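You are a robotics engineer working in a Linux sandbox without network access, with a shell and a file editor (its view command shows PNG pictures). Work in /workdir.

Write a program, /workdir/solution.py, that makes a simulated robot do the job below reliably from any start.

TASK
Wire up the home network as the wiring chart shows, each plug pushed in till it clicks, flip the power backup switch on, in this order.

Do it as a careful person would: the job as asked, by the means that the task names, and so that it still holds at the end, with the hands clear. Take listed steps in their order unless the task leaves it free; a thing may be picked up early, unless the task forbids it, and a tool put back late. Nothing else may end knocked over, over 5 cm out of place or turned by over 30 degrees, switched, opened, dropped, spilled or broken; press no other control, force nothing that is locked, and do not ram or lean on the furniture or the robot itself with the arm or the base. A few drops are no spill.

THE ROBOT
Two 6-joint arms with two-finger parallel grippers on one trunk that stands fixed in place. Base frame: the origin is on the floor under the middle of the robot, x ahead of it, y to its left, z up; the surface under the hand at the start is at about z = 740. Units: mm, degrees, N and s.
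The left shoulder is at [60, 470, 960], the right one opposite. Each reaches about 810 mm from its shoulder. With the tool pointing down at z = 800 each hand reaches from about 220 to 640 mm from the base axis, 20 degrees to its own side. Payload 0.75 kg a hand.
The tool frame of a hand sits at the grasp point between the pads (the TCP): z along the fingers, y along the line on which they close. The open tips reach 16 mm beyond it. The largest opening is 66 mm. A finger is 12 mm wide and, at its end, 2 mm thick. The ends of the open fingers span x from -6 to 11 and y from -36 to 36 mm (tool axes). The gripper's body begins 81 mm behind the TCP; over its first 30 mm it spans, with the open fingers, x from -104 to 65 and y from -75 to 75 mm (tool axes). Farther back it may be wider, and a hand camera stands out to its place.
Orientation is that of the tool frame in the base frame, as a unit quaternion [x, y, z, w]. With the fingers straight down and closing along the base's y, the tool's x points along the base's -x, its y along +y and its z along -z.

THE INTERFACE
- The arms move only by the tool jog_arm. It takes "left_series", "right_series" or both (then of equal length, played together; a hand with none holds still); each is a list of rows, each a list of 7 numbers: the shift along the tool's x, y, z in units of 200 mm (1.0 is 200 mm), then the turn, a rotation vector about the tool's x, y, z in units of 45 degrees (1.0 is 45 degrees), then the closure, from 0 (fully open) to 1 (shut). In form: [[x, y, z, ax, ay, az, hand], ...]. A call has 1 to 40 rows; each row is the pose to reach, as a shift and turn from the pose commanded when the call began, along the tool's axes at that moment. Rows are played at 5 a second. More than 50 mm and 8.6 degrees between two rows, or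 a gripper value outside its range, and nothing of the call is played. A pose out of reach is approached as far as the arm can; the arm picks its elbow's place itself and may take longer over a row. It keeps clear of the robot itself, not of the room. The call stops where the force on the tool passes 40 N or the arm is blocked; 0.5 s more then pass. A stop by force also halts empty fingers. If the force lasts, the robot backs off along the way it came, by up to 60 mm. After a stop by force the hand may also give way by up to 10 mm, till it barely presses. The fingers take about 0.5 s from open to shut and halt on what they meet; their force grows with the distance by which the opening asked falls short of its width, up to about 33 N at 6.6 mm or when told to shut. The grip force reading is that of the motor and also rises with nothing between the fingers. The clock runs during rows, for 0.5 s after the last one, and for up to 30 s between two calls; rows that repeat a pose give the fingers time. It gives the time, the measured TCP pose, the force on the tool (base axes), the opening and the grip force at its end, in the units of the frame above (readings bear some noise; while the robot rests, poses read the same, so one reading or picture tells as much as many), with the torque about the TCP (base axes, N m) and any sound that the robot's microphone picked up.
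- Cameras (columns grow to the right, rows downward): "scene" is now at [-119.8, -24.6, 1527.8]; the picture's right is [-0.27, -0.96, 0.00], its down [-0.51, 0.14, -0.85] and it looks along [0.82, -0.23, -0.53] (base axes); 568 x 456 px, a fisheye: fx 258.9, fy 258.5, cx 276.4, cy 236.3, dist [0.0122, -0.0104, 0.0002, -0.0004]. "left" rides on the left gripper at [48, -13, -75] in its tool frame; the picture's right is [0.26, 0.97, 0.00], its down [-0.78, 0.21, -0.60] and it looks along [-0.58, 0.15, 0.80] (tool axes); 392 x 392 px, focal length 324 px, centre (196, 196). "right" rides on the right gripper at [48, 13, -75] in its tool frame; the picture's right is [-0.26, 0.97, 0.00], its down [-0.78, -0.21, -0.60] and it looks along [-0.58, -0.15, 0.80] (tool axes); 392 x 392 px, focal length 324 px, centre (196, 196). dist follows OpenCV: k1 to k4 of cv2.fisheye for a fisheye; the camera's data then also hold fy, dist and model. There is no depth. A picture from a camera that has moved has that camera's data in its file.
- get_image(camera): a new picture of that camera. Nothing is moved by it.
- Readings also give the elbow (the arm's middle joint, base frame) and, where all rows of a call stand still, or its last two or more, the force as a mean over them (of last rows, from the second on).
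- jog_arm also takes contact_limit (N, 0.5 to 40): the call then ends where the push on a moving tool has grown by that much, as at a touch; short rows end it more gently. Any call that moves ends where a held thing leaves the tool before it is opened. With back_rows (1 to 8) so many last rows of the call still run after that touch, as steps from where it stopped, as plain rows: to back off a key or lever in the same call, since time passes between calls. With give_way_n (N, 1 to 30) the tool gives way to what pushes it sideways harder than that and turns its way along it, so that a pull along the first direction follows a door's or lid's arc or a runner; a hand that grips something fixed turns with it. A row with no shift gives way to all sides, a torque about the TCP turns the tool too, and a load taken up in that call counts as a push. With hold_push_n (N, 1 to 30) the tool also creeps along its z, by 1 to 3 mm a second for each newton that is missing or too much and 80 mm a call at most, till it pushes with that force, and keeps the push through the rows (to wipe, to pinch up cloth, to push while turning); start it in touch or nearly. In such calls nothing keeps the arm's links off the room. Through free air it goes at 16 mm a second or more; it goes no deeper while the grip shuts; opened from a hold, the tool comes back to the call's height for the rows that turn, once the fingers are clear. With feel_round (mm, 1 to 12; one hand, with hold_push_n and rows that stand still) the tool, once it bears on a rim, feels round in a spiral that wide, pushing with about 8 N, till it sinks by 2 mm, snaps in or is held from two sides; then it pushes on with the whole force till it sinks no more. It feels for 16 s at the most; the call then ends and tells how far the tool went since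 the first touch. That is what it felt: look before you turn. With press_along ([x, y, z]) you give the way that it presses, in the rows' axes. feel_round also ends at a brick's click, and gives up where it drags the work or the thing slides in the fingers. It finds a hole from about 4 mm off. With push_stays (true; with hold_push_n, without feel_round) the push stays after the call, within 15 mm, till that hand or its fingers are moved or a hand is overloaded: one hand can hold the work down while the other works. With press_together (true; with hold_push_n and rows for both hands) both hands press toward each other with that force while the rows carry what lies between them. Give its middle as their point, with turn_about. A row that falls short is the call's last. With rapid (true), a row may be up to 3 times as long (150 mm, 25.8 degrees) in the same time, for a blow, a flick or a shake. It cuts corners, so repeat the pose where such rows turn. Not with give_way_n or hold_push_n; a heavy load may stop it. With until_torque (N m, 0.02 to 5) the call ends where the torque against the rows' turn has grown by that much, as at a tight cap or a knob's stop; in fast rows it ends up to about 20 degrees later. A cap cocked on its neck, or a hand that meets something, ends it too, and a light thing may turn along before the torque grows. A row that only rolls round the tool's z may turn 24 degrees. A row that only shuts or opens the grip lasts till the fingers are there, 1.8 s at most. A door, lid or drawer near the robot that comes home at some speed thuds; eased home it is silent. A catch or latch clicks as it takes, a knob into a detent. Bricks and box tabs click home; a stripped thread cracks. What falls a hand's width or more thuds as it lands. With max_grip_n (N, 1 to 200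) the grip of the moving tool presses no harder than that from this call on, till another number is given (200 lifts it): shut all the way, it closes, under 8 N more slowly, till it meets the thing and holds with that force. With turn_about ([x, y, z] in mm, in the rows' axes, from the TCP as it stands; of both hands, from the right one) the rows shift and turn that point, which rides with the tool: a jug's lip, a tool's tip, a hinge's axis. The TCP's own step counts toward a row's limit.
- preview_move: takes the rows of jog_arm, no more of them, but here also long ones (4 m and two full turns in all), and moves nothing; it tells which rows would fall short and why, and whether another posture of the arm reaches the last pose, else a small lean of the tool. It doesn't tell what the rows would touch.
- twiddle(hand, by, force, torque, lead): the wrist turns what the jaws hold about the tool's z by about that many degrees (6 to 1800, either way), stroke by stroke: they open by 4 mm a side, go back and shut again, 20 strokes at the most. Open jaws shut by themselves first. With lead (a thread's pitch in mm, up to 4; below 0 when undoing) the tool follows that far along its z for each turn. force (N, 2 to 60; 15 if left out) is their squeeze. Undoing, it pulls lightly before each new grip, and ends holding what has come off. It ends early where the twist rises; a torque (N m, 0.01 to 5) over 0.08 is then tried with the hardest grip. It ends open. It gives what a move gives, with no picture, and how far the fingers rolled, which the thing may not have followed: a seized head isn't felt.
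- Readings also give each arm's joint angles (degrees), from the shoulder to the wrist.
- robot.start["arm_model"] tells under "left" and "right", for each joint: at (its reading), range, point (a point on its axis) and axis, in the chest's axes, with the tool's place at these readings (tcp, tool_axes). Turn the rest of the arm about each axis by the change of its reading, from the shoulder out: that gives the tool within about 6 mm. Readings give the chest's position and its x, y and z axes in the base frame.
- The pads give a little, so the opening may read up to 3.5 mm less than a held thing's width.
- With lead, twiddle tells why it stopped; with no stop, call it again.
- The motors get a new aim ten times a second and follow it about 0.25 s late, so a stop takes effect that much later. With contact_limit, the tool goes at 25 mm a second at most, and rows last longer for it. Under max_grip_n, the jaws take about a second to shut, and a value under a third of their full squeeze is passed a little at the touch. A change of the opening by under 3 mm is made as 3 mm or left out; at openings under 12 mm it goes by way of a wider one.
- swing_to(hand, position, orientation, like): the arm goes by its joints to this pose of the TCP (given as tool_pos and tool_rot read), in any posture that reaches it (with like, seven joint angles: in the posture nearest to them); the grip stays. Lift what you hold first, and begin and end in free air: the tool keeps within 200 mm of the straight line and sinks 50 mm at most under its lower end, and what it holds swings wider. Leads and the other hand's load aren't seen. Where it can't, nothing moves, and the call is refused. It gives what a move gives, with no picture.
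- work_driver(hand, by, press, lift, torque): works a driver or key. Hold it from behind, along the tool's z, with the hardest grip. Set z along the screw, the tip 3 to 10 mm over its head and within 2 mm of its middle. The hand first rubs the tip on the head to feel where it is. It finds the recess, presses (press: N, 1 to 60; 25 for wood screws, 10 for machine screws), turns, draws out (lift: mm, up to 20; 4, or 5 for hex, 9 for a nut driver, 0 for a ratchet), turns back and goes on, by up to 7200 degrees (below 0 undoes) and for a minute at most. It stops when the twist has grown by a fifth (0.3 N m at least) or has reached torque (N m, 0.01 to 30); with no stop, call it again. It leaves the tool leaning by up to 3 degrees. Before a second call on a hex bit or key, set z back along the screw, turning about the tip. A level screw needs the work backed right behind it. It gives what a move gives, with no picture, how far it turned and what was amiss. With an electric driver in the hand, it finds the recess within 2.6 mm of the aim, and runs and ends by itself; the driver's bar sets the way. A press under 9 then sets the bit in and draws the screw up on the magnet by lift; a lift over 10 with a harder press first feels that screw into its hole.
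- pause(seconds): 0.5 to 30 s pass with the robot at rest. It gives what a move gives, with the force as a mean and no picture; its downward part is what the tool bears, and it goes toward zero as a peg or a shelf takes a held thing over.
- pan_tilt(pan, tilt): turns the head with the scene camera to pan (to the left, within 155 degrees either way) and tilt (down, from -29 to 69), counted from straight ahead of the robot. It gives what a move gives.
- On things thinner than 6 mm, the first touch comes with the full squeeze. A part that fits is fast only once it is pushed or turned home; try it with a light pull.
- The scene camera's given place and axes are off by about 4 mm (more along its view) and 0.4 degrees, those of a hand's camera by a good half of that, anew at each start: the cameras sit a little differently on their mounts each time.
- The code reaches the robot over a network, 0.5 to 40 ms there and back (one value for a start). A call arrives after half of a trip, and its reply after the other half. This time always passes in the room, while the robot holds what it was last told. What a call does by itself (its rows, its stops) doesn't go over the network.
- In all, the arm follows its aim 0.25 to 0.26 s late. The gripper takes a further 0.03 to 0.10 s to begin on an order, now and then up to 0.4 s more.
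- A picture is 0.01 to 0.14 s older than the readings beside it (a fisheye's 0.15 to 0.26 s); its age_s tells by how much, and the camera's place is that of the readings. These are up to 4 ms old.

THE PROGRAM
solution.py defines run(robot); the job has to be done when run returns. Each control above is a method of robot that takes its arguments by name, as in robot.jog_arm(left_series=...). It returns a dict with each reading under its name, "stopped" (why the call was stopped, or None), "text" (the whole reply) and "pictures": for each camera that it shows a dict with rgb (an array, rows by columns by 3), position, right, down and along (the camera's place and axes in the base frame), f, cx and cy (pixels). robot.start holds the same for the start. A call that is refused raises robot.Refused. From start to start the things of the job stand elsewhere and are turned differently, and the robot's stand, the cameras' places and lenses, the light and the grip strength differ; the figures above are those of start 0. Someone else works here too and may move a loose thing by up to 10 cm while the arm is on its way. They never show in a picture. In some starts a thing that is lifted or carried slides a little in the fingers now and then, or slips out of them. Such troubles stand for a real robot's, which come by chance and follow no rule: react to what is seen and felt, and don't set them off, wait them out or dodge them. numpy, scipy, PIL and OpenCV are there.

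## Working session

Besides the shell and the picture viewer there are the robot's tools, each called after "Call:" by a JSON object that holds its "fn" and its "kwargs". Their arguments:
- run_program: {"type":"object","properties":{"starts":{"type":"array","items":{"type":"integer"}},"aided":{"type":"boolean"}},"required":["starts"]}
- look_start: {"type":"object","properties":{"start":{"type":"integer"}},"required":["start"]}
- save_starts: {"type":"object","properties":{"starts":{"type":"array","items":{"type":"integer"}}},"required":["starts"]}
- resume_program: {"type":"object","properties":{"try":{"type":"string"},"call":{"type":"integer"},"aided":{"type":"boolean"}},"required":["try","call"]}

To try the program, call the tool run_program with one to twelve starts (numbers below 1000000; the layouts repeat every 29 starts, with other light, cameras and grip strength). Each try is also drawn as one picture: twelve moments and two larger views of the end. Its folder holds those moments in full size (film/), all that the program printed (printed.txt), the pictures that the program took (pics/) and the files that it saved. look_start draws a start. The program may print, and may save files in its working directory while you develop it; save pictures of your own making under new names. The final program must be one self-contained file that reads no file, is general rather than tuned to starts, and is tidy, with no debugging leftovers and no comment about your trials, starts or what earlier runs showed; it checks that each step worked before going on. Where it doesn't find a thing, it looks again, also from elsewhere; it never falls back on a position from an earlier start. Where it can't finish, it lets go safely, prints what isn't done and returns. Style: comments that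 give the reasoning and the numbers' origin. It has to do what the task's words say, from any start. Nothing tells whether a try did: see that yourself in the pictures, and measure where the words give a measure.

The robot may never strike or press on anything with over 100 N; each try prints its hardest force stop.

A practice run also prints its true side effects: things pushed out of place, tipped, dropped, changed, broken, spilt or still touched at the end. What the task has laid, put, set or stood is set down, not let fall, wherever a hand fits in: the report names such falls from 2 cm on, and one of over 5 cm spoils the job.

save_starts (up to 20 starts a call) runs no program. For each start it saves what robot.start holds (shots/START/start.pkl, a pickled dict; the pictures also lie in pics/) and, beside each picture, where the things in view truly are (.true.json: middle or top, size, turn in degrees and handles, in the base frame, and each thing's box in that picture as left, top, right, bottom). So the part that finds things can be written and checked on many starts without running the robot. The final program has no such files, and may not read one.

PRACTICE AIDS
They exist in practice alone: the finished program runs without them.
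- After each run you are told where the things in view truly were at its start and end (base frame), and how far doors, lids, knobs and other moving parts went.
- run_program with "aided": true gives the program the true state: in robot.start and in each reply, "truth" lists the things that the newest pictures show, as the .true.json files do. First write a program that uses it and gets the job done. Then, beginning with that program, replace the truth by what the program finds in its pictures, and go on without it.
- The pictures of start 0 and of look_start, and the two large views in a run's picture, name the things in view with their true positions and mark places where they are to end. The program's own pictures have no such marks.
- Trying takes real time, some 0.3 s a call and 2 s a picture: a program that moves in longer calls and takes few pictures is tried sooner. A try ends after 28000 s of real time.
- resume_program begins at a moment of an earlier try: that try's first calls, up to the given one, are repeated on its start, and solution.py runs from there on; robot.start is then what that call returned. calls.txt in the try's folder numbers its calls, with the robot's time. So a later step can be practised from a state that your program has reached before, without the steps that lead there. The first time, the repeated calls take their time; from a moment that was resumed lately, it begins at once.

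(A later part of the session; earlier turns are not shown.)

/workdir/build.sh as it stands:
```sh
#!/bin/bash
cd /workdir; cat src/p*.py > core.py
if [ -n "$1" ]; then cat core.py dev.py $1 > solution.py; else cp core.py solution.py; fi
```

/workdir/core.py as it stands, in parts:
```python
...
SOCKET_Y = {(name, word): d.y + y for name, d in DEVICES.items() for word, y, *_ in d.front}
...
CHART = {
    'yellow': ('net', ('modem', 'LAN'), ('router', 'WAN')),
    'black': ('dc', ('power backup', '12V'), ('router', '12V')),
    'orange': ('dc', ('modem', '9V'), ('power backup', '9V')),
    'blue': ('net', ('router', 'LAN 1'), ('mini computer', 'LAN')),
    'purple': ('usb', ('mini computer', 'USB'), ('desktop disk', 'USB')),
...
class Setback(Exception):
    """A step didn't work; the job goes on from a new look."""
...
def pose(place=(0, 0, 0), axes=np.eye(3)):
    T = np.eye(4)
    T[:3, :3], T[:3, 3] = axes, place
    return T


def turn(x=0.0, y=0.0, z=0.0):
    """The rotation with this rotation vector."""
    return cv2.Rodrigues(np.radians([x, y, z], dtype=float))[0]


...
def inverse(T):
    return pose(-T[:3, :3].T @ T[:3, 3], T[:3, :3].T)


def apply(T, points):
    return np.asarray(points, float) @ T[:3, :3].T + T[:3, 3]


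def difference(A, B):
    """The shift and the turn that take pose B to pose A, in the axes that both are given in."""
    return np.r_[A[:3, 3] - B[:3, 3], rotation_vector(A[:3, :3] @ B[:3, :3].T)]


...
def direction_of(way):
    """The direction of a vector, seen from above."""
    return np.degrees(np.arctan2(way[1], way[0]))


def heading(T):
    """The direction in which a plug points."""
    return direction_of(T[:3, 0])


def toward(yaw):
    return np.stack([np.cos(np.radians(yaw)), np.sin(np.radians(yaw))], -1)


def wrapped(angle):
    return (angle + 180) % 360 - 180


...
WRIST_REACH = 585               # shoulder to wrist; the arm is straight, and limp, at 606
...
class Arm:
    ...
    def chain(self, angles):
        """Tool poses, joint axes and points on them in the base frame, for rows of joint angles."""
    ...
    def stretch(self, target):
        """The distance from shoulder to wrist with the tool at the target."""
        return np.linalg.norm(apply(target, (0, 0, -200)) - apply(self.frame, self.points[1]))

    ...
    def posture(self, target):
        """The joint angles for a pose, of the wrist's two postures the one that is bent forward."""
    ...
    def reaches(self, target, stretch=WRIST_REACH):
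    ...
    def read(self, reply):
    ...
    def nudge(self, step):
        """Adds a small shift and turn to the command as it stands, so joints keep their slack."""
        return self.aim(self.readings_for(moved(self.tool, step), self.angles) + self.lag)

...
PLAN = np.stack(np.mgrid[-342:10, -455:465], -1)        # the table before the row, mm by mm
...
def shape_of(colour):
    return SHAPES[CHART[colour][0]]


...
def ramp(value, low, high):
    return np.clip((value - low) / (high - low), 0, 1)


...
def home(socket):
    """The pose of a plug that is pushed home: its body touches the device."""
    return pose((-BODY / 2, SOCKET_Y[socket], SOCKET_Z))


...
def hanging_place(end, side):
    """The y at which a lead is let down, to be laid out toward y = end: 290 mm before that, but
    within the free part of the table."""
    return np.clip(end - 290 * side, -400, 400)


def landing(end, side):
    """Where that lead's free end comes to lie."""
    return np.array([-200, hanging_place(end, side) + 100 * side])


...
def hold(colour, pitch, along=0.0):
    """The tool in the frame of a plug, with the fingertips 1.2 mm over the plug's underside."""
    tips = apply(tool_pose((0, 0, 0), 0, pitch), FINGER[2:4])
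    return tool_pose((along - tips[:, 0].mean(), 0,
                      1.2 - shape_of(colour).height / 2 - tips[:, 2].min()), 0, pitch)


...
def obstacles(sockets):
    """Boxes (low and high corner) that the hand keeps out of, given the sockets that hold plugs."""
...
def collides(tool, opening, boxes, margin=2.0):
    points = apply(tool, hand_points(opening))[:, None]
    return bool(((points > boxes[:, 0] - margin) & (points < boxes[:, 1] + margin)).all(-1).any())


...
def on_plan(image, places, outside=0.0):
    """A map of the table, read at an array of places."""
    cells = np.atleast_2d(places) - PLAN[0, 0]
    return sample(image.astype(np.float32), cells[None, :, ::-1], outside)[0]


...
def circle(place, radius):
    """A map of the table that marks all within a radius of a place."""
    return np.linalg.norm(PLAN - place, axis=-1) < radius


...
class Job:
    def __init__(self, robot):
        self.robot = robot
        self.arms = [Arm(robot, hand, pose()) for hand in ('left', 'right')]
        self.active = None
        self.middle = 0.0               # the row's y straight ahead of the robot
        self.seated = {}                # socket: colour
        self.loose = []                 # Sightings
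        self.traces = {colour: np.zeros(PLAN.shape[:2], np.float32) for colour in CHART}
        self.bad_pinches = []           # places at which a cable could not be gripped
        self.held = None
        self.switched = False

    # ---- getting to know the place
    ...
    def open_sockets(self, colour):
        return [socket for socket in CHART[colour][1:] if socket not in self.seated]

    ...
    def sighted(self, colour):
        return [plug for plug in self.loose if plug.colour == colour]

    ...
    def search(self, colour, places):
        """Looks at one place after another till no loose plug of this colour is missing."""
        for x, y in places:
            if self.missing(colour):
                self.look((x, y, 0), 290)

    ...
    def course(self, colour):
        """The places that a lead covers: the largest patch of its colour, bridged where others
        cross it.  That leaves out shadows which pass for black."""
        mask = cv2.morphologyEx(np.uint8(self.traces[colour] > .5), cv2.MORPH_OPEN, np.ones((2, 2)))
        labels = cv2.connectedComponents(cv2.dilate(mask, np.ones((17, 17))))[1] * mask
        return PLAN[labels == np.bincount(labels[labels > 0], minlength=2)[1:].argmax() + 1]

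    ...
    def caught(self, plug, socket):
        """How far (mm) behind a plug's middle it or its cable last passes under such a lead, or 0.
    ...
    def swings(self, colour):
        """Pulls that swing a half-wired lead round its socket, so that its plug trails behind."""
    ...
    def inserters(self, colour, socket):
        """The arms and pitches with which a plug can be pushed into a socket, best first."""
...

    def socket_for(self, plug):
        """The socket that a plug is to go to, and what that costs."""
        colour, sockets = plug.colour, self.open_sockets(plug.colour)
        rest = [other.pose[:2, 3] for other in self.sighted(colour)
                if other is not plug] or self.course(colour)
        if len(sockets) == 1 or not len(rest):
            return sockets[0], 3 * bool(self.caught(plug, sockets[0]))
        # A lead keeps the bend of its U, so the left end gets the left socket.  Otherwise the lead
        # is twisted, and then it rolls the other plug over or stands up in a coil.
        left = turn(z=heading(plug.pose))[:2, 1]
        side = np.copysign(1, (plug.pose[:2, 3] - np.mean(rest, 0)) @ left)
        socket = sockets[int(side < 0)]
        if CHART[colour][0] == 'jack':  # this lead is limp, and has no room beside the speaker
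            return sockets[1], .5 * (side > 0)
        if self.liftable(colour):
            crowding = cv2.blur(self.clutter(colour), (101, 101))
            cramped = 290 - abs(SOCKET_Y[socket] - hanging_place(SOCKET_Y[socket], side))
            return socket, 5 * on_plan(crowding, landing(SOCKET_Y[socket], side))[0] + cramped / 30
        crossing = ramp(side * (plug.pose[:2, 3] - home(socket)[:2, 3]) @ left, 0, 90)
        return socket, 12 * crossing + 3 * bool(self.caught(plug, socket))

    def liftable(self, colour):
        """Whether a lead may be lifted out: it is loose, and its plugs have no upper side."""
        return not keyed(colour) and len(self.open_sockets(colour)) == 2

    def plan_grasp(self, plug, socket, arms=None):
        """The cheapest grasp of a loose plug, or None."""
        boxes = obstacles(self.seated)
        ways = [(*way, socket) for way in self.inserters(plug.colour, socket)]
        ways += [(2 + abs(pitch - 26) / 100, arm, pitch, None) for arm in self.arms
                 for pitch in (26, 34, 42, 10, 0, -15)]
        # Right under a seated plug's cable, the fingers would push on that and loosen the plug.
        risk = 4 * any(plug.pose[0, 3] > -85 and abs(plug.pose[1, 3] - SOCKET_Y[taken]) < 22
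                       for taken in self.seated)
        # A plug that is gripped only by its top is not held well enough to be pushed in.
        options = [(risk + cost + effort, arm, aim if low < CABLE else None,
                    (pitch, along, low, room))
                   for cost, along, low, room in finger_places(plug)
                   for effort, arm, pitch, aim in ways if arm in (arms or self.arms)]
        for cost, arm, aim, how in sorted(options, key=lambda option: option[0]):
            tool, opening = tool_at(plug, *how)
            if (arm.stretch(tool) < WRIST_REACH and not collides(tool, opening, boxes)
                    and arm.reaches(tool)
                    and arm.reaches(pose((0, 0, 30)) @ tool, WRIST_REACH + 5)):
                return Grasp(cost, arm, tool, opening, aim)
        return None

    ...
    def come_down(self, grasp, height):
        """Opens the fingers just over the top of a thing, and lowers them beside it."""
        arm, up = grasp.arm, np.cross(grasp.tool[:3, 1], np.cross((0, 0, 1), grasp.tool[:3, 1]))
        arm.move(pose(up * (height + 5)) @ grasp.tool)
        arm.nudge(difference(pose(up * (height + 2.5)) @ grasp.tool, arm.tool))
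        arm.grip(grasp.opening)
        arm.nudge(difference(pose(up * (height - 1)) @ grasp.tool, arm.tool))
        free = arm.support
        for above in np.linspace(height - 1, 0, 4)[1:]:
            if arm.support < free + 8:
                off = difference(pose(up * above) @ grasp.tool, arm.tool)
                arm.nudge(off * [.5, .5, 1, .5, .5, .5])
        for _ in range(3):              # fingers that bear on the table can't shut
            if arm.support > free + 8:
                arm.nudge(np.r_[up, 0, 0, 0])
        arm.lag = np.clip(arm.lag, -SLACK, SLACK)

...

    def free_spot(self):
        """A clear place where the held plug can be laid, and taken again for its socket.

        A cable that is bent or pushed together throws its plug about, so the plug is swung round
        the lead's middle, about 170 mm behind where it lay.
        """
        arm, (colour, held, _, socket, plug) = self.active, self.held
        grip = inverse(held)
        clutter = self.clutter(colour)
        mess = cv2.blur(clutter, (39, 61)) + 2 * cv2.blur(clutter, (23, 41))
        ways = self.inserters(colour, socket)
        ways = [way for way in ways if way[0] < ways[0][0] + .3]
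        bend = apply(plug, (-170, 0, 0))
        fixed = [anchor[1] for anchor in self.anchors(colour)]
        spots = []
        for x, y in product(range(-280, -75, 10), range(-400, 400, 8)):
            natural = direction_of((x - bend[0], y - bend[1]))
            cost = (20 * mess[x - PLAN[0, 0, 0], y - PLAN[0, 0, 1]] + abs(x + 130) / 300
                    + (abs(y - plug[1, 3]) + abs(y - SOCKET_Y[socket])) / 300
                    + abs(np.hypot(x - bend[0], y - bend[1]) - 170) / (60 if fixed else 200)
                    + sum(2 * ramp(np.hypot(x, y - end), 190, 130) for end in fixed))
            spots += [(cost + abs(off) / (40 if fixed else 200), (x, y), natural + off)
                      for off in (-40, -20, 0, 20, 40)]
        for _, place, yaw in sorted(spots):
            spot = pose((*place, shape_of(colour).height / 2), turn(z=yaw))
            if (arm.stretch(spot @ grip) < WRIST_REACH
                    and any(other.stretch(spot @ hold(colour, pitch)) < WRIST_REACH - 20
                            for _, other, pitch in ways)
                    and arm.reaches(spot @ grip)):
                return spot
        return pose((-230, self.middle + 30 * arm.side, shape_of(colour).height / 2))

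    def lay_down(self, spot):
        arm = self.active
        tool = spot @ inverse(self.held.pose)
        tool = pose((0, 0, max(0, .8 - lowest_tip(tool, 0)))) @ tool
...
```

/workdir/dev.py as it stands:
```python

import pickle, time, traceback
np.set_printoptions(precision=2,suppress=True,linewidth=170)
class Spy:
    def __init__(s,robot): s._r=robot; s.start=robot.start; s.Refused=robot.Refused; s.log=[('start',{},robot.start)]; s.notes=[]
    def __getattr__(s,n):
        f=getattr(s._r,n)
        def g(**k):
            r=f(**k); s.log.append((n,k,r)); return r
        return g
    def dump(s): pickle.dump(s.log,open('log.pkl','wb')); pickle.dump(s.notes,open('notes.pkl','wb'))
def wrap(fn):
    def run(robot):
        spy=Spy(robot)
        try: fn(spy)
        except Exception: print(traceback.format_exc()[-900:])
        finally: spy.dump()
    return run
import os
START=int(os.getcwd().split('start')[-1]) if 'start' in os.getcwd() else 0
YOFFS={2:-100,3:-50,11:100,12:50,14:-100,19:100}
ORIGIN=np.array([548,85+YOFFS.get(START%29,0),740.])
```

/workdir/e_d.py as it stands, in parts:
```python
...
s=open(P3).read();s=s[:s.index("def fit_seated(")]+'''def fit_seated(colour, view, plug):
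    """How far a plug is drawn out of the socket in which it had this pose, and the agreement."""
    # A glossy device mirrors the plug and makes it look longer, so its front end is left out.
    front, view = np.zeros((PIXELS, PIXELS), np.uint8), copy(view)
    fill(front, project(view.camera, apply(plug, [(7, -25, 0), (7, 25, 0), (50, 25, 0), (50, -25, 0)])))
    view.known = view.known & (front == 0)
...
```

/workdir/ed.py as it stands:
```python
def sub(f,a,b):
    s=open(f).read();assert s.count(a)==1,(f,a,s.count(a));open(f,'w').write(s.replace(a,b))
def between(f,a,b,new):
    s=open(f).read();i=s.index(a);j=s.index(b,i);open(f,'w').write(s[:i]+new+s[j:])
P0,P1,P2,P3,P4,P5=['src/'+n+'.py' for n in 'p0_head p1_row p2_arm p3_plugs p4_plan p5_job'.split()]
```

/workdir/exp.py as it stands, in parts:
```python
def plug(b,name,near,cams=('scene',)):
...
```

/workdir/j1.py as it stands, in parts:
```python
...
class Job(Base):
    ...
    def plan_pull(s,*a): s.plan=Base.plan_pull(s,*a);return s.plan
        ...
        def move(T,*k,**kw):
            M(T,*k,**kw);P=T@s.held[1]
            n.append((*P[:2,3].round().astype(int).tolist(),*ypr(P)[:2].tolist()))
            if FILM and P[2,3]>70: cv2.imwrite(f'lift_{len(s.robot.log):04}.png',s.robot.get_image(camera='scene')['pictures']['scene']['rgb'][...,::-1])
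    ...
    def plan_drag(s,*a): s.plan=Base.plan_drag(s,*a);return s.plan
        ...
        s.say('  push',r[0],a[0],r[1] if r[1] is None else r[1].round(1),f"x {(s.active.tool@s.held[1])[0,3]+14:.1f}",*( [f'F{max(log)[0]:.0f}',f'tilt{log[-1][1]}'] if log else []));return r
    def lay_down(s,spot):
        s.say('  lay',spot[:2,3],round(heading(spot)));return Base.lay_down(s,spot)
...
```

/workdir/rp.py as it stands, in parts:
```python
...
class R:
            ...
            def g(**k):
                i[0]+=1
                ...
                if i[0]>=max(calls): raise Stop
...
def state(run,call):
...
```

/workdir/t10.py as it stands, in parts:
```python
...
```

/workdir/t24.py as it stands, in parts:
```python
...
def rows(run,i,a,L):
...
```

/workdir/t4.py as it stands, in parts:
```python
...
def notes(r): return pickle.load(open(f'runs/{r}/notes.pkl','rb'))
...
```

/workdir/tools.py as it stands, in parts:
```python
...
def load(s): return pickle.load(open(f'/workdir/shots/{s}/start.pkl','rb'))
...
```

View /workdir/v/a.png

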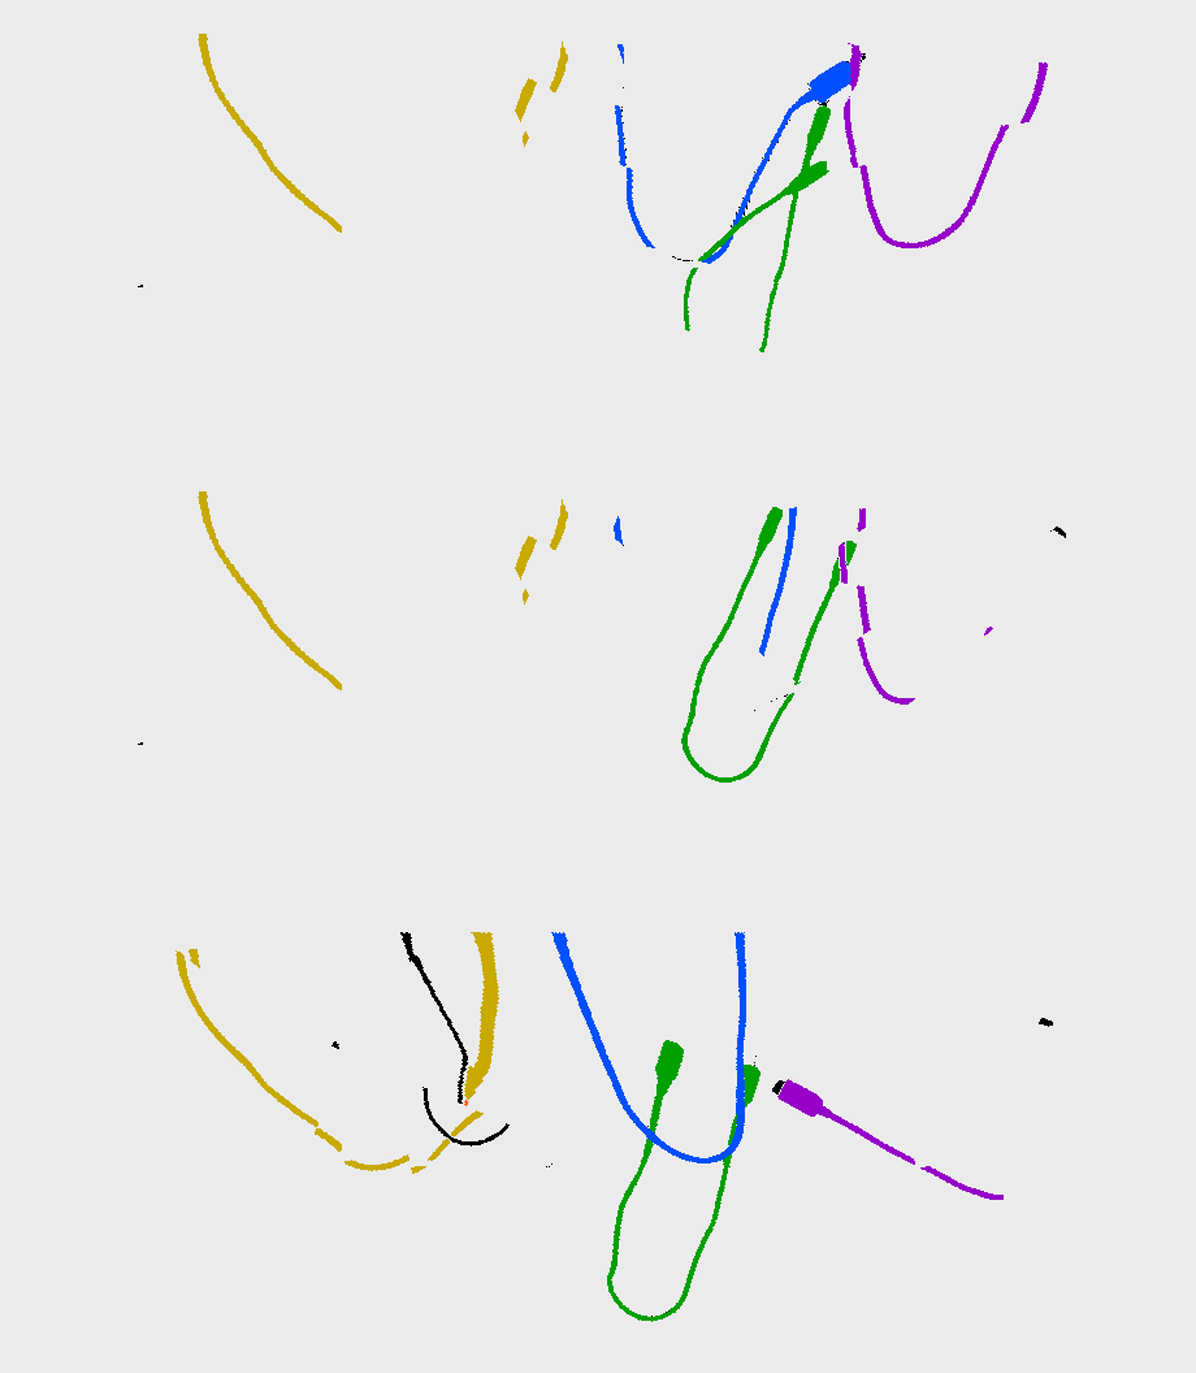

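```bash
cd /workdir; cat > t47.py <<'E'
from rp import *;import core as C
np.set_printoptions(precision=1,suppress=True,linewidth=170)
J=state('037_start156',788);p=J.sighted('purple')[0];k=J.open_sockets('purple')[0]
for a in J.arms:
  print(a.hand,a.errors,a.limits.tolist())
  for pitch in (34,38,42,46):
    t=C.home(k)@C.hold('purple',pitch);q=a.posture(t)
    print(a.hand,pitch,'sock',round(a.stretch(t)),a.reaches(t,600),q,q+a.offsets,C.difference(a.frame@a.chain(q+a.offsets)[0][0],t),C.collides(t,20,C.obstacles([])))
E
python t47.py
cat > t50.py <<'E'
# takes near seated plugs: outcome
import glob,re,sys,core as C,numpy as np,pickle
for d in sorted(sum([glob.glob(f'runs/{r}_*') for r in sys.argv[1:]],[])):
    L=open(d+'/trace.txt').read().splitlines();N=None
    for i,l in enumerate(L):
        m=re.search(r'\[(\d+)\] TAKE (\w+) \[\s*(\S+?)\.\s+(\S+?)\.\s*\] yaw (\S+) cost (\S+) .* (left|right) p\d+ (\S+) room.*end (\d)',l)
        if not m or float(m[3])<-95 or (d.endswith('350') and int(m[1])>690): continue
        if N is None: N=pickle.load(open(d+'/notes.pkl','rb'));log=pickle.load(open(d+'/log.pkl','rb'))
        c=int(m[1]);n=[n for n in N if n['call']<=c][-1];dy=min([abs(float(m[4])-C.SOCKET_Y[k]) for k in n['seated']],default=99)
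        if dy<30:
            seg=log[c:c+20];hand=m[7]
            print(d[5:],c,m[2],m[3],'dy',dy,'yaw',m[5],'cost',m[6],'end',m[9],'Fz',round(max(r[hand+'_force'][2] for n,k,r in seg if n=='jog_arm')),*[r['heard'] for n,k,r in seg if r.get('heard')])
E
python t50.py 03{3,4,5,6,7}
```

```text
left [  0.1   0.5  -0.   -2.5   2.3  -0.1   6.6 -11.4   3.2   0.3  -0.1  -0.1  -0.1   0.    0. ] [[-175.0, 175.0], [-104.0, 70.0], [2.0, 178.0], [-175.0, 175.0], [-105.0, 126.0], [-175.0, 175.0]]
left 34 sock 575 True [ 52.   60.4  47.8 -30.6  51.7  68.7] [ 52.1  60.9  47.8 -33.1  54.   68.6] [-0.  0. -0. -0.  0.  0.] False
left 38 sock 568 True [ 53.   59.2  52.  -37.   48.6  74.7] [ 53.1  59.7  51.9 -39.4  50.9  74.7] [-0.  0.  0. -0. -0.  0.] False
left 42 sock 561 True [ 54.   58.5  55.4 -43.8  46.4  81.3] [ 54.   59.   55.3 -46.3  48.7  81.2] [-0.  0.  0. -0. -0.  0.] False
left 46 sock 556 True [ 54.9  58.1  58.2 -51.   45.1  88.2] [ 55.   58.6  58.1 -53.4  47.4  88.1] [-0.  0.  0. -0. -0.  0.] False
right [  0.1  -0.   -0.2   1.2  -1.5   5.1   3.4 -10.4   1.7  -0.    0.2   0.1   0.    0.1   0.1] [[-175.0, 175.0], [-104.0, 70.0], [2.0, 178.0], [-175.0, 175.0], [-105.0, 126.0], [-175.0, 175.0]]
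right 34 sock 602 False [ 53.5  72.2  24.8 -31.   65.7  56.6] [ 53.5  72.2  24.7 -29.8  64.2  61.6] [-0. -0. -0.  0. -0.  0.] False
right 38 sock 594 False [ 54.4  68.7  33.6 -37.   60.1  62.7] [ 54.5  68.7  33.5 -35.8  58.6  67.8] [-0. -0. -0.  0. -0.  0.] False
right 42 sock 588 False [ 55.3  66.8  39.3 -43.3  56.3  68.9] [ 55.4  66.8  39.2 -42.1  54.9  73.9] [-0. -0. -0.  0. -0.  0.] False
right 46 sock 582 True [ 56.2  65.7  43.6 -50.   53.8  75.3] [ 56.3  65.7  43.4 -48.8  52.4  80.3] [-0. -0. -0.  0. -0.  0.] False
033_start14 314 orange -49 dy 17.0 yaw -33 cost 4.2 end 1 Fz 7
033_start18 313 orange -89 dy 2.0 yaw 33 cost 1.0 end 1 Fz 3
033_start3 189 black -67 dy 25.0 yaw -1 cost 0.0 end 1 Fz 5
034_start0 294 orange -86 dy 22.0 yaw 6 cost 0.0 end 1 Fz 3
034_start0 698 green -42 dy 18.0 yaw -1 cost 4.0 end 1 Fz 7
034_start1 323 orange -90 dy 19.0 yaw -2 cost 0.0 end 1 Fz 3
034_start1 383 orange -95 dy 15.0 yaw -95 cost 1.1 end 2 Fz 4
034_start10 192 black -53 dy 28.0 yaw -17 cost 0.0 end 1 Fz 4
034_start10 705 green -35 dy 26.0 yaw -30 cost 2.1 end 1 Fz 4
034_start13 188 black -90 dy 25.0 yaw -20 cost 0.0 end 1 Fz 4
034_start5 693 green -90 dy 5.0 yaw -29 cost 0.0 end 1 Fz 3
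034_start6 292 orange -20 dy 26.0 yaw 31 cost 0.3 end 1 Fz 3
034_start6 678 green -37 dy 25.0 yaw 25 cost 0.0 end 1 Fz 4
034_start8 750 green -33 dy 17.0 yaw 26 cost 4.1 end 1 Fz 8
035_start1 300 orange -90 dy 18.0 yaw -6 cost 0.0 end 1 Fz 3
035_start14 317 orange -50 dy 17.0 yaw -34 cost 4.2 end 1 Fz 7
035_start2 720 green -43 dy 3.0 yaw -23 cost 4.2 end 1 Fz 17
035_start3 187 black -67 dy 26.0 yaw -2 cost 0.0 end 1 Fz 6
035_start3 713 green -60 dy 11.0 yaw -14 cost 4.4 end 1 Fz 7
035_start8 697 green -33 dy 16.0 yaw 26 cost 4.1 end 1 Fz 6
036_start0 295 orange -86 dy 22.0 yaw 6 cost 0.0 end 1 Fz 4
036_start0 656 green -42 dy 18.0 yaw -1 cost 4.0 end 1 Fz 8
036_start1 300 orange -89 dy 19.0 yaw -1 cost 0.0 end 1 Fz 3
036_start10 193 black -53 dy 28.0 yaw -17 cost 0.0 end 1 Fz 4
036_start10 725 green -38 dy 27.0 yaw -14 cost 2.1 end 1 Fz 4
036_start13 190 black -90 dy 25.0 yaw -20 cost 0.0 end 1 Fz 5
036_start15 302 orange -93 dy 2.0 yaw -33 cost 0.9 end 1 Fz 4
036_start3 187 black -67 dy 25.0 yaw -1 cost 0.0 end 1 Fz 4
036_start3 681 green -57 dy 11.0 yaw -13 cost 4.3 end 1 Fz 8
036_start5 684 green -94 dy 4.0 yaw -32 cost 0.0 end 1 Fz 6
036_start6 294 orange -20 dy 26.0 yaw 31 cost 0.4 end 1 Fz 4
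036_start6 660 green -37 dy 25.0 yaw 25 cost 0.0 end 1 Fz 4
037_start188 306 orange -50 dy 17.0 yaw -33 cost 4.2 end 1 Fz 6
037_start322 188 black -67 dy 26.0 yaw -1 cost 0.0 end 1 Fz 5
037_start322 695 green -56 dy 11.0 yaw -13 cost 4.3 end 1 Fz 7
037_start350 626 green -43 dy 3.0 yaw -23 cost 4.0 end 1 Fz 23 pop
037_start350 681 blue -58 dy 2.0 yaw -59 cost 5.5 end 2 Fz 3
037_start387 195 black -53 dy 27.0 yaw -17 cost 0.0 end 1 Fz 4
037_start387 732 green -41 dy 28.0 yaw -15 cost 2.1 end 1 Fz 4
037_start418 304 orange -41 dy 6.0 yaw -17 cost 4.1 end 1 Fz 14 pop
037_start95 679 green -33 dy 17.0 yaw 26 cost 4.1 end 1 Fz 6
```

```bash
cd /workdir; cat > t51.py <<'E'
# lay-downs of loose leads: commanded vs natural vs found heading (from truth)
import glob,re,sys,core as C,numpy as np,pickle
YOFFS={2:-100,3:-50,11:100,12:50,14:-100,19:100}
for d in sorted(sum([glob.glob(f'runs/{r}_*') for r in sys.argv[1:]],[])):
    L=open(d+'/trace.txt').read().splitlines();log=None;O=np.array([548,85+YOFFS.get(int(d.split('start')[-1])%29,0),740])
    T=[(i,re.search(r'TAKE (\w+) \[\s*(\S+?)\.\s+(\S+?)\.\s*\] yaw (\S+) cost (\S+) .* (left|right) p\d+ (\S+) room.*end (\d)',l)) for i,l in enumerate(L) if ' TAKE ' in l]
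    for (i,m),(j,n) in zip(T,T[1:]):
        lay=[re.search(r'\[(\d+)\]   lay \[\s*(\S+?)\.\s+(\S+?)\.\s*\] (\S+)',l) for l in L[i:j]];lay=[l for l in lay if l]
        if lay and m[8]=='1' and not any('LIFT' in l for l in L[i:j]):
            log=log or pickle.load(open(d+'/log.pkl','rb'));c,x,y,yaw=map(float,lay[0].groups());f=None
            for nn,k,r in log[int(c)+4:int(c)+40]:
                for t in r.get('truth') or []:
                    if f is None and t['name'].startswith(m[1]) and t['name'].endswith('plug') and np.linalg.norm((t['centre']-O)[:2]-(x,y))<45: f=(*(t['centre']-O)[:2].round().astype(int).tolist(),round(C.wrapped(t['yaw']+90)))
            b=np.array([float(m[2]),float(m[3])])-170*C.toward(float(m[4]))
            print(d[5:].replace('start',''),m[1][:3],m[2],m[3],m[4],'| laid',x,y,yaw,'nat',round(C.direction_of((x,y)-b)),'d',round(np.linalg.norm((x,y)-b)),'| found',f,'| next',n[2],n[3],n[7])
E
python t51.py 03{3,4,5,6,7}
```

```text
033_11 pur -28 -329 -6 | laid -130.0 -176.0 23.0 nat 64 d 151 | found (-128, -171, 23) | next -127 -174 -175
033_18 blu -100 -226 -13 | laid -140.0 -64.0 24.0 nat 45 d 176 | found (-138, -62, 23) | next -137 -62 -22
033_19 gre -266 31 -120 | laid -220.0 -240.0 -95.0 nat -95 d 420 | found (-241, -274, 127) | next -69 206 256
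033_9 blu -116 -224 -16 | laid -130.0 -96.0 8.0 nat 29 d 170 | found (-127, -96, 9) | next -127 -95 -22
034_0 blu -152 -216 -7 | laid -160.0 -144.0 -2.0 nat 18 d 169 | found (-156, -141, -3) | next -157 -143 -22
034_1 blu -109 -248 -18 | laid -170.0 -48.0 56.0 nat 56 d 179 | found (-169, -46, 56) | next -170 -46 -22
034_10 blu -91 -247 -20 | laid -130.0 -88.0 -1.0 nat 40 d 157 | found (-127, -88, 1) | next -128 -88 -22
034_13 blu -71 -195 -3 | laid -110.0 -72.0 21.0 nat 41 d 174 | found (-107, -69, 19) | next -107 -71 -22
034_15 blu -166 -193 34 | laid -160.0 -128.0 7.0 nat 47 d 217 | found (-157, -126, 6) | next -156 -126 -22
034_4 blu -164 -222 -9 | laid -160.0 -176.0 -14.0 nat 6 d 173 | found (-158, -174, -14) | next -157 -175 -22
034_7 blu -29 -196 -3 | laid -130.0 -24.0 47.0 nat 67 d 177 | found (-128, -23, 47) | next -130 -23 -22
034_8 blu -139 -190 -12 | laid -160.0 -72.0 30.0 nat 30 d 167 | found (-158, -72, 27) | next -159 -70 -22
035_1 blu -109 -248 -18 | laid -170.0 -48.0 55.0 nat 56 d 179 | found (-169, -44, 55) | next -170 -46 -22
035_11 pur -28 -329 -7 | laid -130.0 -176.0 23.0 nat 63 d 148 | found (-128, -173, 23) | next -126 -175 -175
035_12 ora -97 94 -34 | laid -130.0 312.0 49.0 nat 49 d 164 | found (-129, 313, -132) | next -267 68 135
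035_17 blu -183 -172 9 | laid -250.0 -56.0 55.0 nat 55 d 175 | found (-249, -53, 54) | next -251 -53 -22
035_18 blu -100 -226 -13 | laid -150.0 -72.0 24.0 nat 45 d 164 | found (-149, -71, 25) | next -149 -71 -22
035_8 blu -139 -190 -12 | laid -160.0 -72.0 30.0 nat 30 d 167 | found (-158, -72, 27) | next -158 -72 -22
035_9 blu -116 -224 -16 | laid -130.0 -96.0 8.0 nat 29 d 170 | found (-127, -94, 8) | next -126 -94 -22
036_0 blu -152 -216 -7 | laid -160.0 -144.0 -2.0 nat 18 d 169 | found (-156, -144, -3) | next -156 -144 -22
036_1 blu -109 -248 -17 | laid -170.0 -48.0 56.0 nat 56 d 181 | found (-167, -45, 56) | next -170 -45 -22
036_10 blu -91 -247 -20 | laid -130.0 -40.0 31.0 nat 51 d 192 | found (-126, -41, 30) | next -130 -39 -22
036_13 blu -71 -195 -3 | laid -110.0 -72.0 21.0 nat 41 d 174 | found (-107, -69, 21) | next -109 -72 -22
036_15 blu -166 -193 33 | laid -160.0 -128.0 7.0 nat 47 d 217 | found (-156, -126, 7) | next -157 -127 -22
036_4 blu -164 -223 -9 | laid -160.0 -176.0 -14.0 nat 7 d 173 | found (-158, -176, -15) | next -156 -175 -22
036_7 blu -29 -196 -3 | laid -130.0 -8.0 49.0 nat 69 d 192 | found (-129, -7, 49) | next -130 -8 -22
037_125 blu -116 -224 -16 | laid -130.0 -96.0 8.0 nat 29 d 170 | found (-127, -96, 9) | next -126 -96 -22
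037_156 pur -28 -329 -6 | laid -130.0 -176.0 23.0 nat 64 d 151 | found (-128, -176, 23) | next -91 -336 -300
037_249 blu -183 -171 9 | laid -260.0 -56.0 57.0 nat 57 d 168 | found (-258, -51, 58) | next -172 -230 -131
037_279 blu -100 -226 -13 | laid -130.0 -16.0 51.0 nat 52 d 219 | found (-129, -15, 51) | next -131 -15 -22
037_350 gre -43 -128 -23 | laid -130.0 -160.0 -55.0 nat -55 d 120 | found (-130, -160, -55) | next -58 -173 -131
037_387 blu -91 -247 -20 | laid -130.0 -40.0 31.0 nat 51 d 192 | found (-127, -38, 30) | next -129 -37 -22
037_95 blu -139 -190 -11 | laid -160.0 -64.0 32.0 nat 33 d 173 | found (-157, -65, 30) | next -160 -64 -22
```

```bash
cd /workdir; python rp.py 037_start156 686 690 693 697; cat > t47.py <<'E'
from rp import *;import core as C
np.set_printoptions(precision=1,suppress=True,linewidth=170)
print([(n['call'],n['hand']) for n in pickle.load(open('runs/037_start156/notes.pkl','rb')) if 670<n['call']<700])
for c in (686,690,693,697):
  J=state('037_start156',c)
  for p in J.sighted('purple'):
    k,x=J.socket_for(p);g=J.plan_grasp(p,k);print(c,p.pose[:2,3],round(C.heading(p.pose)),k,x,J.caught(p,k),g and (g.cost,g.arm.hand,g.socket),p.room.min(1),p.covered.sum())
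E
python t47.py; grep -A3 "lay \[-130. -176" runs/03[35]_start11/trace.txt | cut -c1-170
```

```text
orange plug: the plug would not go in
[(689, 'left'), (693, 'right'), (696, 'right')]
690 [-128.  -174.6] 27 ('desktop disk', 'USB') 0.0 0 (np.float64(0.0), 'right', ('desktop disk', 'USB')) [14 14] 0
693 [-128.  -174.6] 27 ('desktop disk', 'USB') 0.0 0 (np.float64(0.0), 'right', ('desktop disk', 'USB')) [14 14] 0
697 [ -90.8 -335.6] -16 ('desktop disk', 'USB') 7.371052065405357 0 (np.float64(0.0), 'right', ('desktop disk', 'USB')) [14 14] 0
697 [-128.  -174.6] 27 ('mini computer', 'USB') 6.962823667308994 0 (np.float64(0.45754441059625606), 'left', ('mini computer', 'USB')) [14 14] 0
runs/033_start11/trace.txt:[545]   lay [-130. -176.] 23
runs/033_start11/trace.txt-[565] TAKE purple [-127. -174.] yaw 29 cost 0.4 x7.4 left p42 -175 room [14 14] cov 0 end 1
runs/033_start11/trace.txt-[573]   lies [29  1  2] err [-1.1 -0.1  2.2  1. ] (('mini computer', 'USB'), 32)
runs/033_start11/trace.txt-[586]   held w15.0 d [ 0.1  0.2  0.1 -1.1  1.7] err [-1.2  0.4  1.9  0. ]
--
runs/035_start11/trace.txt:[558]   lay [-130. -176.] 23
runs/035_start11/trace.txt-[578] TAKE purple [-126. -175.] yaw 26 cost 0.4 x6.5 left p42 -175 room [14 14] cov 0 end 1
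runs/035_start11/trace.txt-[586]   lies [26  1  3] err [-0.5  0.3  2.3  1. ] (('mini computer', 'USB'), 32)
runs/035_start11/trace.txt-[599]   held w15.0 d [-0.1  0.2 -0.3 -0.6  1.2] err [-0.7 -0.4  1.4  1. ]
```

```bash
cd /workdir; python t10.py 037_start418 310 322; cat > t52.py <<'E'
import glob,sys,pickle,numpy as np,collections
A=[]
for d in sorted(sum([glob.glob(f'runs/{r}_*') for r in sys.argv[1:]],[])):
    log=pickle.load(open(d+'/log.pkl','rb'));cl={}
    for i,(n,k,r) in enumerate(log):
        if n!='jog_arm': continue
        h=[x for x in k if x.endswith('series')][0][:-7];rows=np.array(k[h+'_series']);c=rows[-1,6]
        if abs(cl.get(h,0)-(1-2/66))<1e-6 and c<.9 and r[h+'_tool_pos'][2]<830:
            J=[j for j in range(i-6,i) if log[j][0]=='jog_arm'][-3:]
            A.append((*[log[j][2][h+'_force'][2] for j in J],r[h+'_force'][2],log[i+1][2][h+'_force'][2],r[h+'_tool_pos'][2],d[5:],i))
        cl[h]=c
X=np.array([a[:6] for a in A]);print(len(X));print(np.percentile(X,[0,1,10,50,90,99,100],axis=0).round(1))
for a in sorted(A,key=lambda a:-max(a[1:5])+a[0])[:14]: print(a)
E
python t52.py 035 036 037
```

```text
310 5 cmd [  1.9   0.3 -46.2] pos [497.2 194.9 791.5] q [ 35.8  32.1 107.3 -56.2  11.4  72. ] F [-3.  2.  6.]   
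311 get_image
312 4 cmd [ -5.4   1.  -17. ] pos [497.3 193.7 781.3] q [ 36.5  33.8 107.3 -68.4  11.8  85.7] F [-1.  2.  9.]   
313 3 cmd [-2.5  0.6 -6.8] pos [496.4 193.7 778. ] q [ 36.7  34.2 107.6 -72.5  11.8  89.8] F [-0.  2. 14.]   
314 3 cmd [0. 0. 0.] pos [493.2 187.  780.5] q [ 37.4  33.9 107.5 -71.4  11.5  88.5] F [-6. -2.  5.]   
315 3 cmd [ 0.8  7.4 -9.6] pos [493.4 202.  759. ] q [ 36.   36.3 107.7 -73.5  11.3  91.5] F [ 1. -1.  3.]  pop 
316 3 cmd [ 0.7 -3.8  8.4] pos [492.6 200.7 759.1] q [ 36.1  36.2 107.7 -72.6  11.3  90.8] F [ 1. -1.  2.]   
317 3 cmd [ 0.9 -3.2  4.8] pos [491.8 197.9 759.8] q [ 36.5  36.2 107.7 -74.3  11.3  92.2] F [ 3. -2. -2.]   
318 3 cmd [ 1.3 -1.7  0.5] pos [493.  196.9 761. ] q [ 36.5  36.2 107.7 -77.6  11.2  95.1] F [ 2. -2. -2.]   
319 3 cmd [0. 0. 0.] pos [493.1 196.7 761.1] q [ 36.5  36.2 107.7 -78.2  11.2  96. ] F [ 2. -2.  1.]   
320 6 cmd [-25.3   7.1   5.7] pos [468.1 204.2 760.4] q [ 37.8  33.7 113.4 -89.8  11.5 108.7] F [ 7. -4. -3.]   
321 6 cmd [ 3.5 -2.5 48.2] pos [466.6 204.7 803.2] q [ 37.9  26.9 114.  -61.6  13.3  80.1] F [ 5. -2. -4.]   
1008
[[-4.100e+00 -4.200e+00 -4.800e+00 -3.900e+00 -3.900e+00  7.598e+02]
 [-3.600e+00 -3.800e+00 -3.700e+00 -3.200e+00 -3.200e+00  7.630e+02]
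 [ 2.000e-01  1.400e+00  1.400e+00 -1.000e-01  1.100e+00  7.700e+02]
 [ 2.100e+00  2.500e+00  2.400e+00  1.900e+00  2.400e+00  7.773e+02]
 [ 3.100e+00  3.300e+00  3.200e+00  2.900e+00  3.300e+00  8.086e+02]
 [ 3.900e+00  4.000e+00  4.000e+00  3.700e+00  4.200e+00  8.116e+02]
 [ 6.400e+00  1.290e+01  1.680e+01  1.380e+01  1.750e+01  8.142e+02]]
(6.2, 12.9, 16.8, 13.8, 17.5, 783.0, '037_start350', 637)
(-4.1, 2.8, 2.2, 3.7, 2.1, 803.7, '036_start5', 959)
(6.4, 9.1, 13.9, 4.6, 2.9, 780.5, '037_start418', 314)
(-3.9, 3.0, 3.5, 2.7, 2.3, 806.4, '037_start188', 915)
(-3.3, 4.0, 3.9, 1.9, 2.5, 807.3, '036_start13', 898)
(-4.0, 1.7, 3.2, 2.3, 1.5, 802.9, '035_start11', 1053)
(-3.6, 3.2, 1.8, 2.4, 3.5, 805.0, '036_start0', 811)
(-3.4, 2.2, 3.5, 1.3, 3.7, 807.2, '036_start7', 896)
(-3.9, 3.1, 3.1, 2.7, 1.6, 805.8, '035_start14', 958)
(-3.8, 3.1, 1.9, 2.4, 1.3, 806.4, '036_start2', 987)
(-3.3, 3.6, 2.6, 2.1, 2.7, 805.9, '037_start309', 878)
(-3.7, 3.1, 2.7, 0.7, 1.9, 804.2, '037_start95', 959)
(-4.1, 2.7, 2.0, -0.2, 2.4, 804.3, '036_start10', 1066)
(-2.8, 3.7, 3.0, 2.8, 4.0, 805.4, '037_start125', 1092)
```

```bash
cd /workdir; cat > fix1.py <<'E'
from ed import *
sub(P5,"""        # Right under a seated plug's cable, the fingers would push on that and loosen the plug.
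        risk = 4 * any(plug.pose[0, 3] > -85 and abs(plug.pose[1, 3] - SOCKET_Y[taken]) < 22
                       for taken in self.seated)
""","""        # Beside a seated plug the fingers may push on its cable and loosen it; right under it,
        # where that is stiff, they would lever it out.
        x, y = plug.pose[:2, 3]
        aside = min((abs(y - SOCKET_Y[taken]) for taken in self.seated), default=99)
        risk = 4 * (x > -85 and aside < 22) + 5 * (x > -70 and aside < 9)
""")
sub(P5,"""        arm.move(pose(up * (height + 5)) @ grasp.tool)
        arm.nudge(difference(pose(up * (height + 2.5)) @ grasp.tool, arm.tool))
        arm.grip(grasp.opening)
""","""        arm.move(pose(up * (height + 5)) @ grasp.tool)
        if arm.support < 8:             # in free air, the joints' friction reads as up to 4.5 N
            arm.nudge(difference(pose(up * (height + 2.5)) @ grasp.tool, arm.tool))
        if arm.support > 8:
            raise Setback('something stiff is in the fingers\\' way')
        arm.grip(grasp.opening)
""")
between(P5,"    def socket_for(self, plug):","    def liftable(",'''    def socket_for(self, plug):
        """The socket that a plug is to go to, and what that costs."""
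        colour, sockets = plug.colour, self.open_sockets(plug.colour)
        others = [other.pose for other in self.sighted(colour) if other is not plug]
        rest = [other[:2, 3] for other in others] or self.course(colour)
        if len(sockets) == 1 or not len(rest):
            return sockets[0], 3 * bool(self.caught(plug, sockets[0]))
        # A lead keeps the bend of its U, so the left end gets the left socket.  Otherwise the lead
        # is twisted, and then it rolls the other plug over or stands up in a coil.
        left = turn(z=heading(plug.pose))[:2, 1]
        side = int(np.copysign(1, (plug.pose[:2, 3] - np.mean(rest, 0)) @ left))
        socket, later = sockets[::side]
        if CHART[colour][0] == 'jack':  # this lead is limp, and has no room beside the speaker
            return sockets[1], .5 * (side > 0)
        if self.liftable(colour):
            crowding = cv2.blur(self.clutter(colour), (101, 101))
            cramped = 290 - abs(SOCKET_Y[socket] - hanging_place(SOCKET_Y[socket], side))
            return socket, 5 * on_plan(crowding, landing(SOCKET_Y[socket], side))[0] + cramped / 30
        # Carried across the U's other leg, 62 mm away, the plug would lay its cable over that.
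        leg = others[0] if others else plug.pose @ pose((0, -62 * side, 0))
        crossing = ramp(-side * (inverse(leg) @ home(socket))[1, 3], -62, 28)
        # Once one end is in, the other can't be laid just anywhere, so the easy socket comes last.
        return socket, (12 * crossing + 5 * self.inserters(colour, later)[0][0]
                        + 3 * bool(self.caught(plug, socket)))

''')
between(P5,"    def free_spot(self):","    def lay_down(",'''    def free_spot(self):
        """A clear place where the held plug can be laid, and taken again for its socket.

        A cable that is bent or pushed together throws its plug about, so the plug is swung round
        the lead's middle, about 170 mm behind where it lay.  The end of a loose lead stays put if
        it is turned by up to 40 degrees from there; that of a half-wired one springs back.
        """
        arm, (colour, held, _, socket, plug) = self.active, self.held
        grip, bend = inverse(held), apply(plug, (-170, 0, 0))
        clutter, anchors = self.clutter(colour), self.anchors(colour)
        mess = cv2.blur(clutter, (39, 61)) + 2 * cv2.blur(clutter, (23, 41))
        for place in self.spots[colour]:        # a plug that is taken again did not lie well there
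            mess += .3 * circle(place, 25)
        ways = self.inserters(colour, socket)
        ways = [way for way in ways if anchors or way[0] < ways[0][0] + .3]
        spots = []
        for x, y in product(range(-280, -75, 10), range(-400, 400, 8)):
            natural = direction_of((x - bend[0], y - bend[1]))
            cost = (20 * mess[x - PLAN[0, 0, 0], y - PLAN[0, 0, 1]] + abs(x + 130) / 300
                    + (abs(y - plug[1, 3]) + abs(y - SOCKET_Y[socket])) / 300
                    + abs(np.hypot(x - bend[0], y - bend[1]) - 170) / (60 if anchors else 200)
                    + sum(2 * ramp(np.hypot(x, y - end[1]), 190, 130) for end in anchors))
            spots += [(cost + abs(off) / 200, (x, y), natural + off)
                      for off in ((0,) if anchors else (-40, -20, 0, 20, 40))]
        for _, place, yaw in sorted(spots):
            spot = pose((*place, shape_of(colour).height / 2), turn(z=yaw))
            if (arm.stretch(spot @ grip) < WRIST_REACH
                    and any(other.stretch(spot @ hold(colour, pitch)) < WRIST_REACH - 20
                            for _, other, pitch in ways)
                    and arm.reaches(spot @ grip)):
                self.spots[colour].append(place)
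                return spot
        return pose((-230, self.middle + 30 * arm.side, shape_of(colour).height / 2))

''')
sub(P5,"""        self.held = None
        self.switched = False
""","""        self.spots = {colour: [] for colour in CHART}   # where plugs have been laid down
        self.held = None
        self.switched = False
""")
E
python fix1.py; ./build.sh j1.py; python rp.py 037_start156 772 >/dev/null;  cat > t47.py <<'E'
from rp import *;import core as C,time
np.set_printoptions(precision=1,suppress=True,linewidth=170)
J=state('037_start156',772)
for i in range(5):
  t=time.time();s=J.free_spot();print(s[:2,3],round(C.heading(s)),time.time()-t)
for c in (660,697):
  J=state('037_start156',c)
  for p in J.sighted('purple'):
    k,x=J.socket_for(p);g=J.plan_grasp(p,k);print(c,p.pose[:2,3],round(C.heading(p.pose)),k,x,J.caught(p,k),g and (g.cost,g.arm.hand,g.socket),p.room.min(1),p.covered.sum())
J=state('037_start350',716)
print(list(C.islice(J.swings('blue'),4)));p=J.plan_pull(J.swings('blue'));print(p and [T[:3,3] for T in p[1]])
J=state('037_start350',627)
for p in J.sighted('green'):
    k,x=J.socket_for(p);g=J.plan_grasp(p,k);print(p.pose[:2,3],round(C.heading(p.pose)),k,x,g and (g.cost,g.arm.hand,g.socket),p.room.min(1),p.covered.sum())
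p=J.plan_drag('green',np.zeros(C.PLAN.shape[:2],bool),J.arms);print(p and (p[0].hand,[T[:3,3] for T in p[1]]))
E
python t47.py
```

```text
[-280. -144.] 109 0.12333273887634277
[-230. -128.] 92 0.13227105140686035
[-260. -128.] 102 0.14952802658081055
[-200. -120.] 83 0.16235661506652832
[-280. -112.] 106 0.18219327926635742
660 [ -28.3 -328.9] -6 ('mini computer', 'USB') 0.0 0 (np.float64(2.0), 'right', None) [14 14] 0
660 [ -35.3 -390.6] -7 ('desktop disk', 'USB') 14.286563727124213 0 (np.float64(0.04), 'right', ('desktop disk', 'USB')) [14 14] 0
697 [ -90.8 -335.6] -16 ('desktop disk', 'USB') 2.2877220529812803 0 (np.float64(0.0), 'right', ('desktop disk', 'USB')) [14 14] 0
697 [-128.  -174.6] 27 ('mini computer', 'USB') 0.0 0 (np.float64(0.45754441059625606), 'left', ('mini computer', 'USB')) [14 14] 0
[(array([-131.5, -113.6]), np.float64(-25.488376201971317), array([-155.5,  -31.1])), (array([-120.3, -119.3]), np.float64(-27.901980010316823), array([-151. ,  -41.5])), (array([-107., -126.]), np.float64(-26.04613459859589), array([-145.7,  -53.8])), (array([-141.4, -109.2]), np.float64(-22.925281377475777), array([-159.7,  -22.3]))]
[array([-138.3, -110.4,   16.3]), array([-162.2,  -27.9,   16.3])]
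[ -43.3 -128.1] -23 ('desk speaker', 'IN') 0.5 (np.float64(9.0), 'right', ('desk speaker', 'IN')) [14  4] 0
[ -63.5 -186.8] -24 ('desk speaker', 'IN') 0.0 (np.float64(13.8), 'right', None) [2 1] 8
('right', [array([-228.7,  -71.4,   16.3]), array([-322.8,  -36.3,   14.5]), array([-322.1, -126.6,   14. ]), array([-324.3, -207.6,   15.5]), array([-326.2, -299. ,   16.6])])
```

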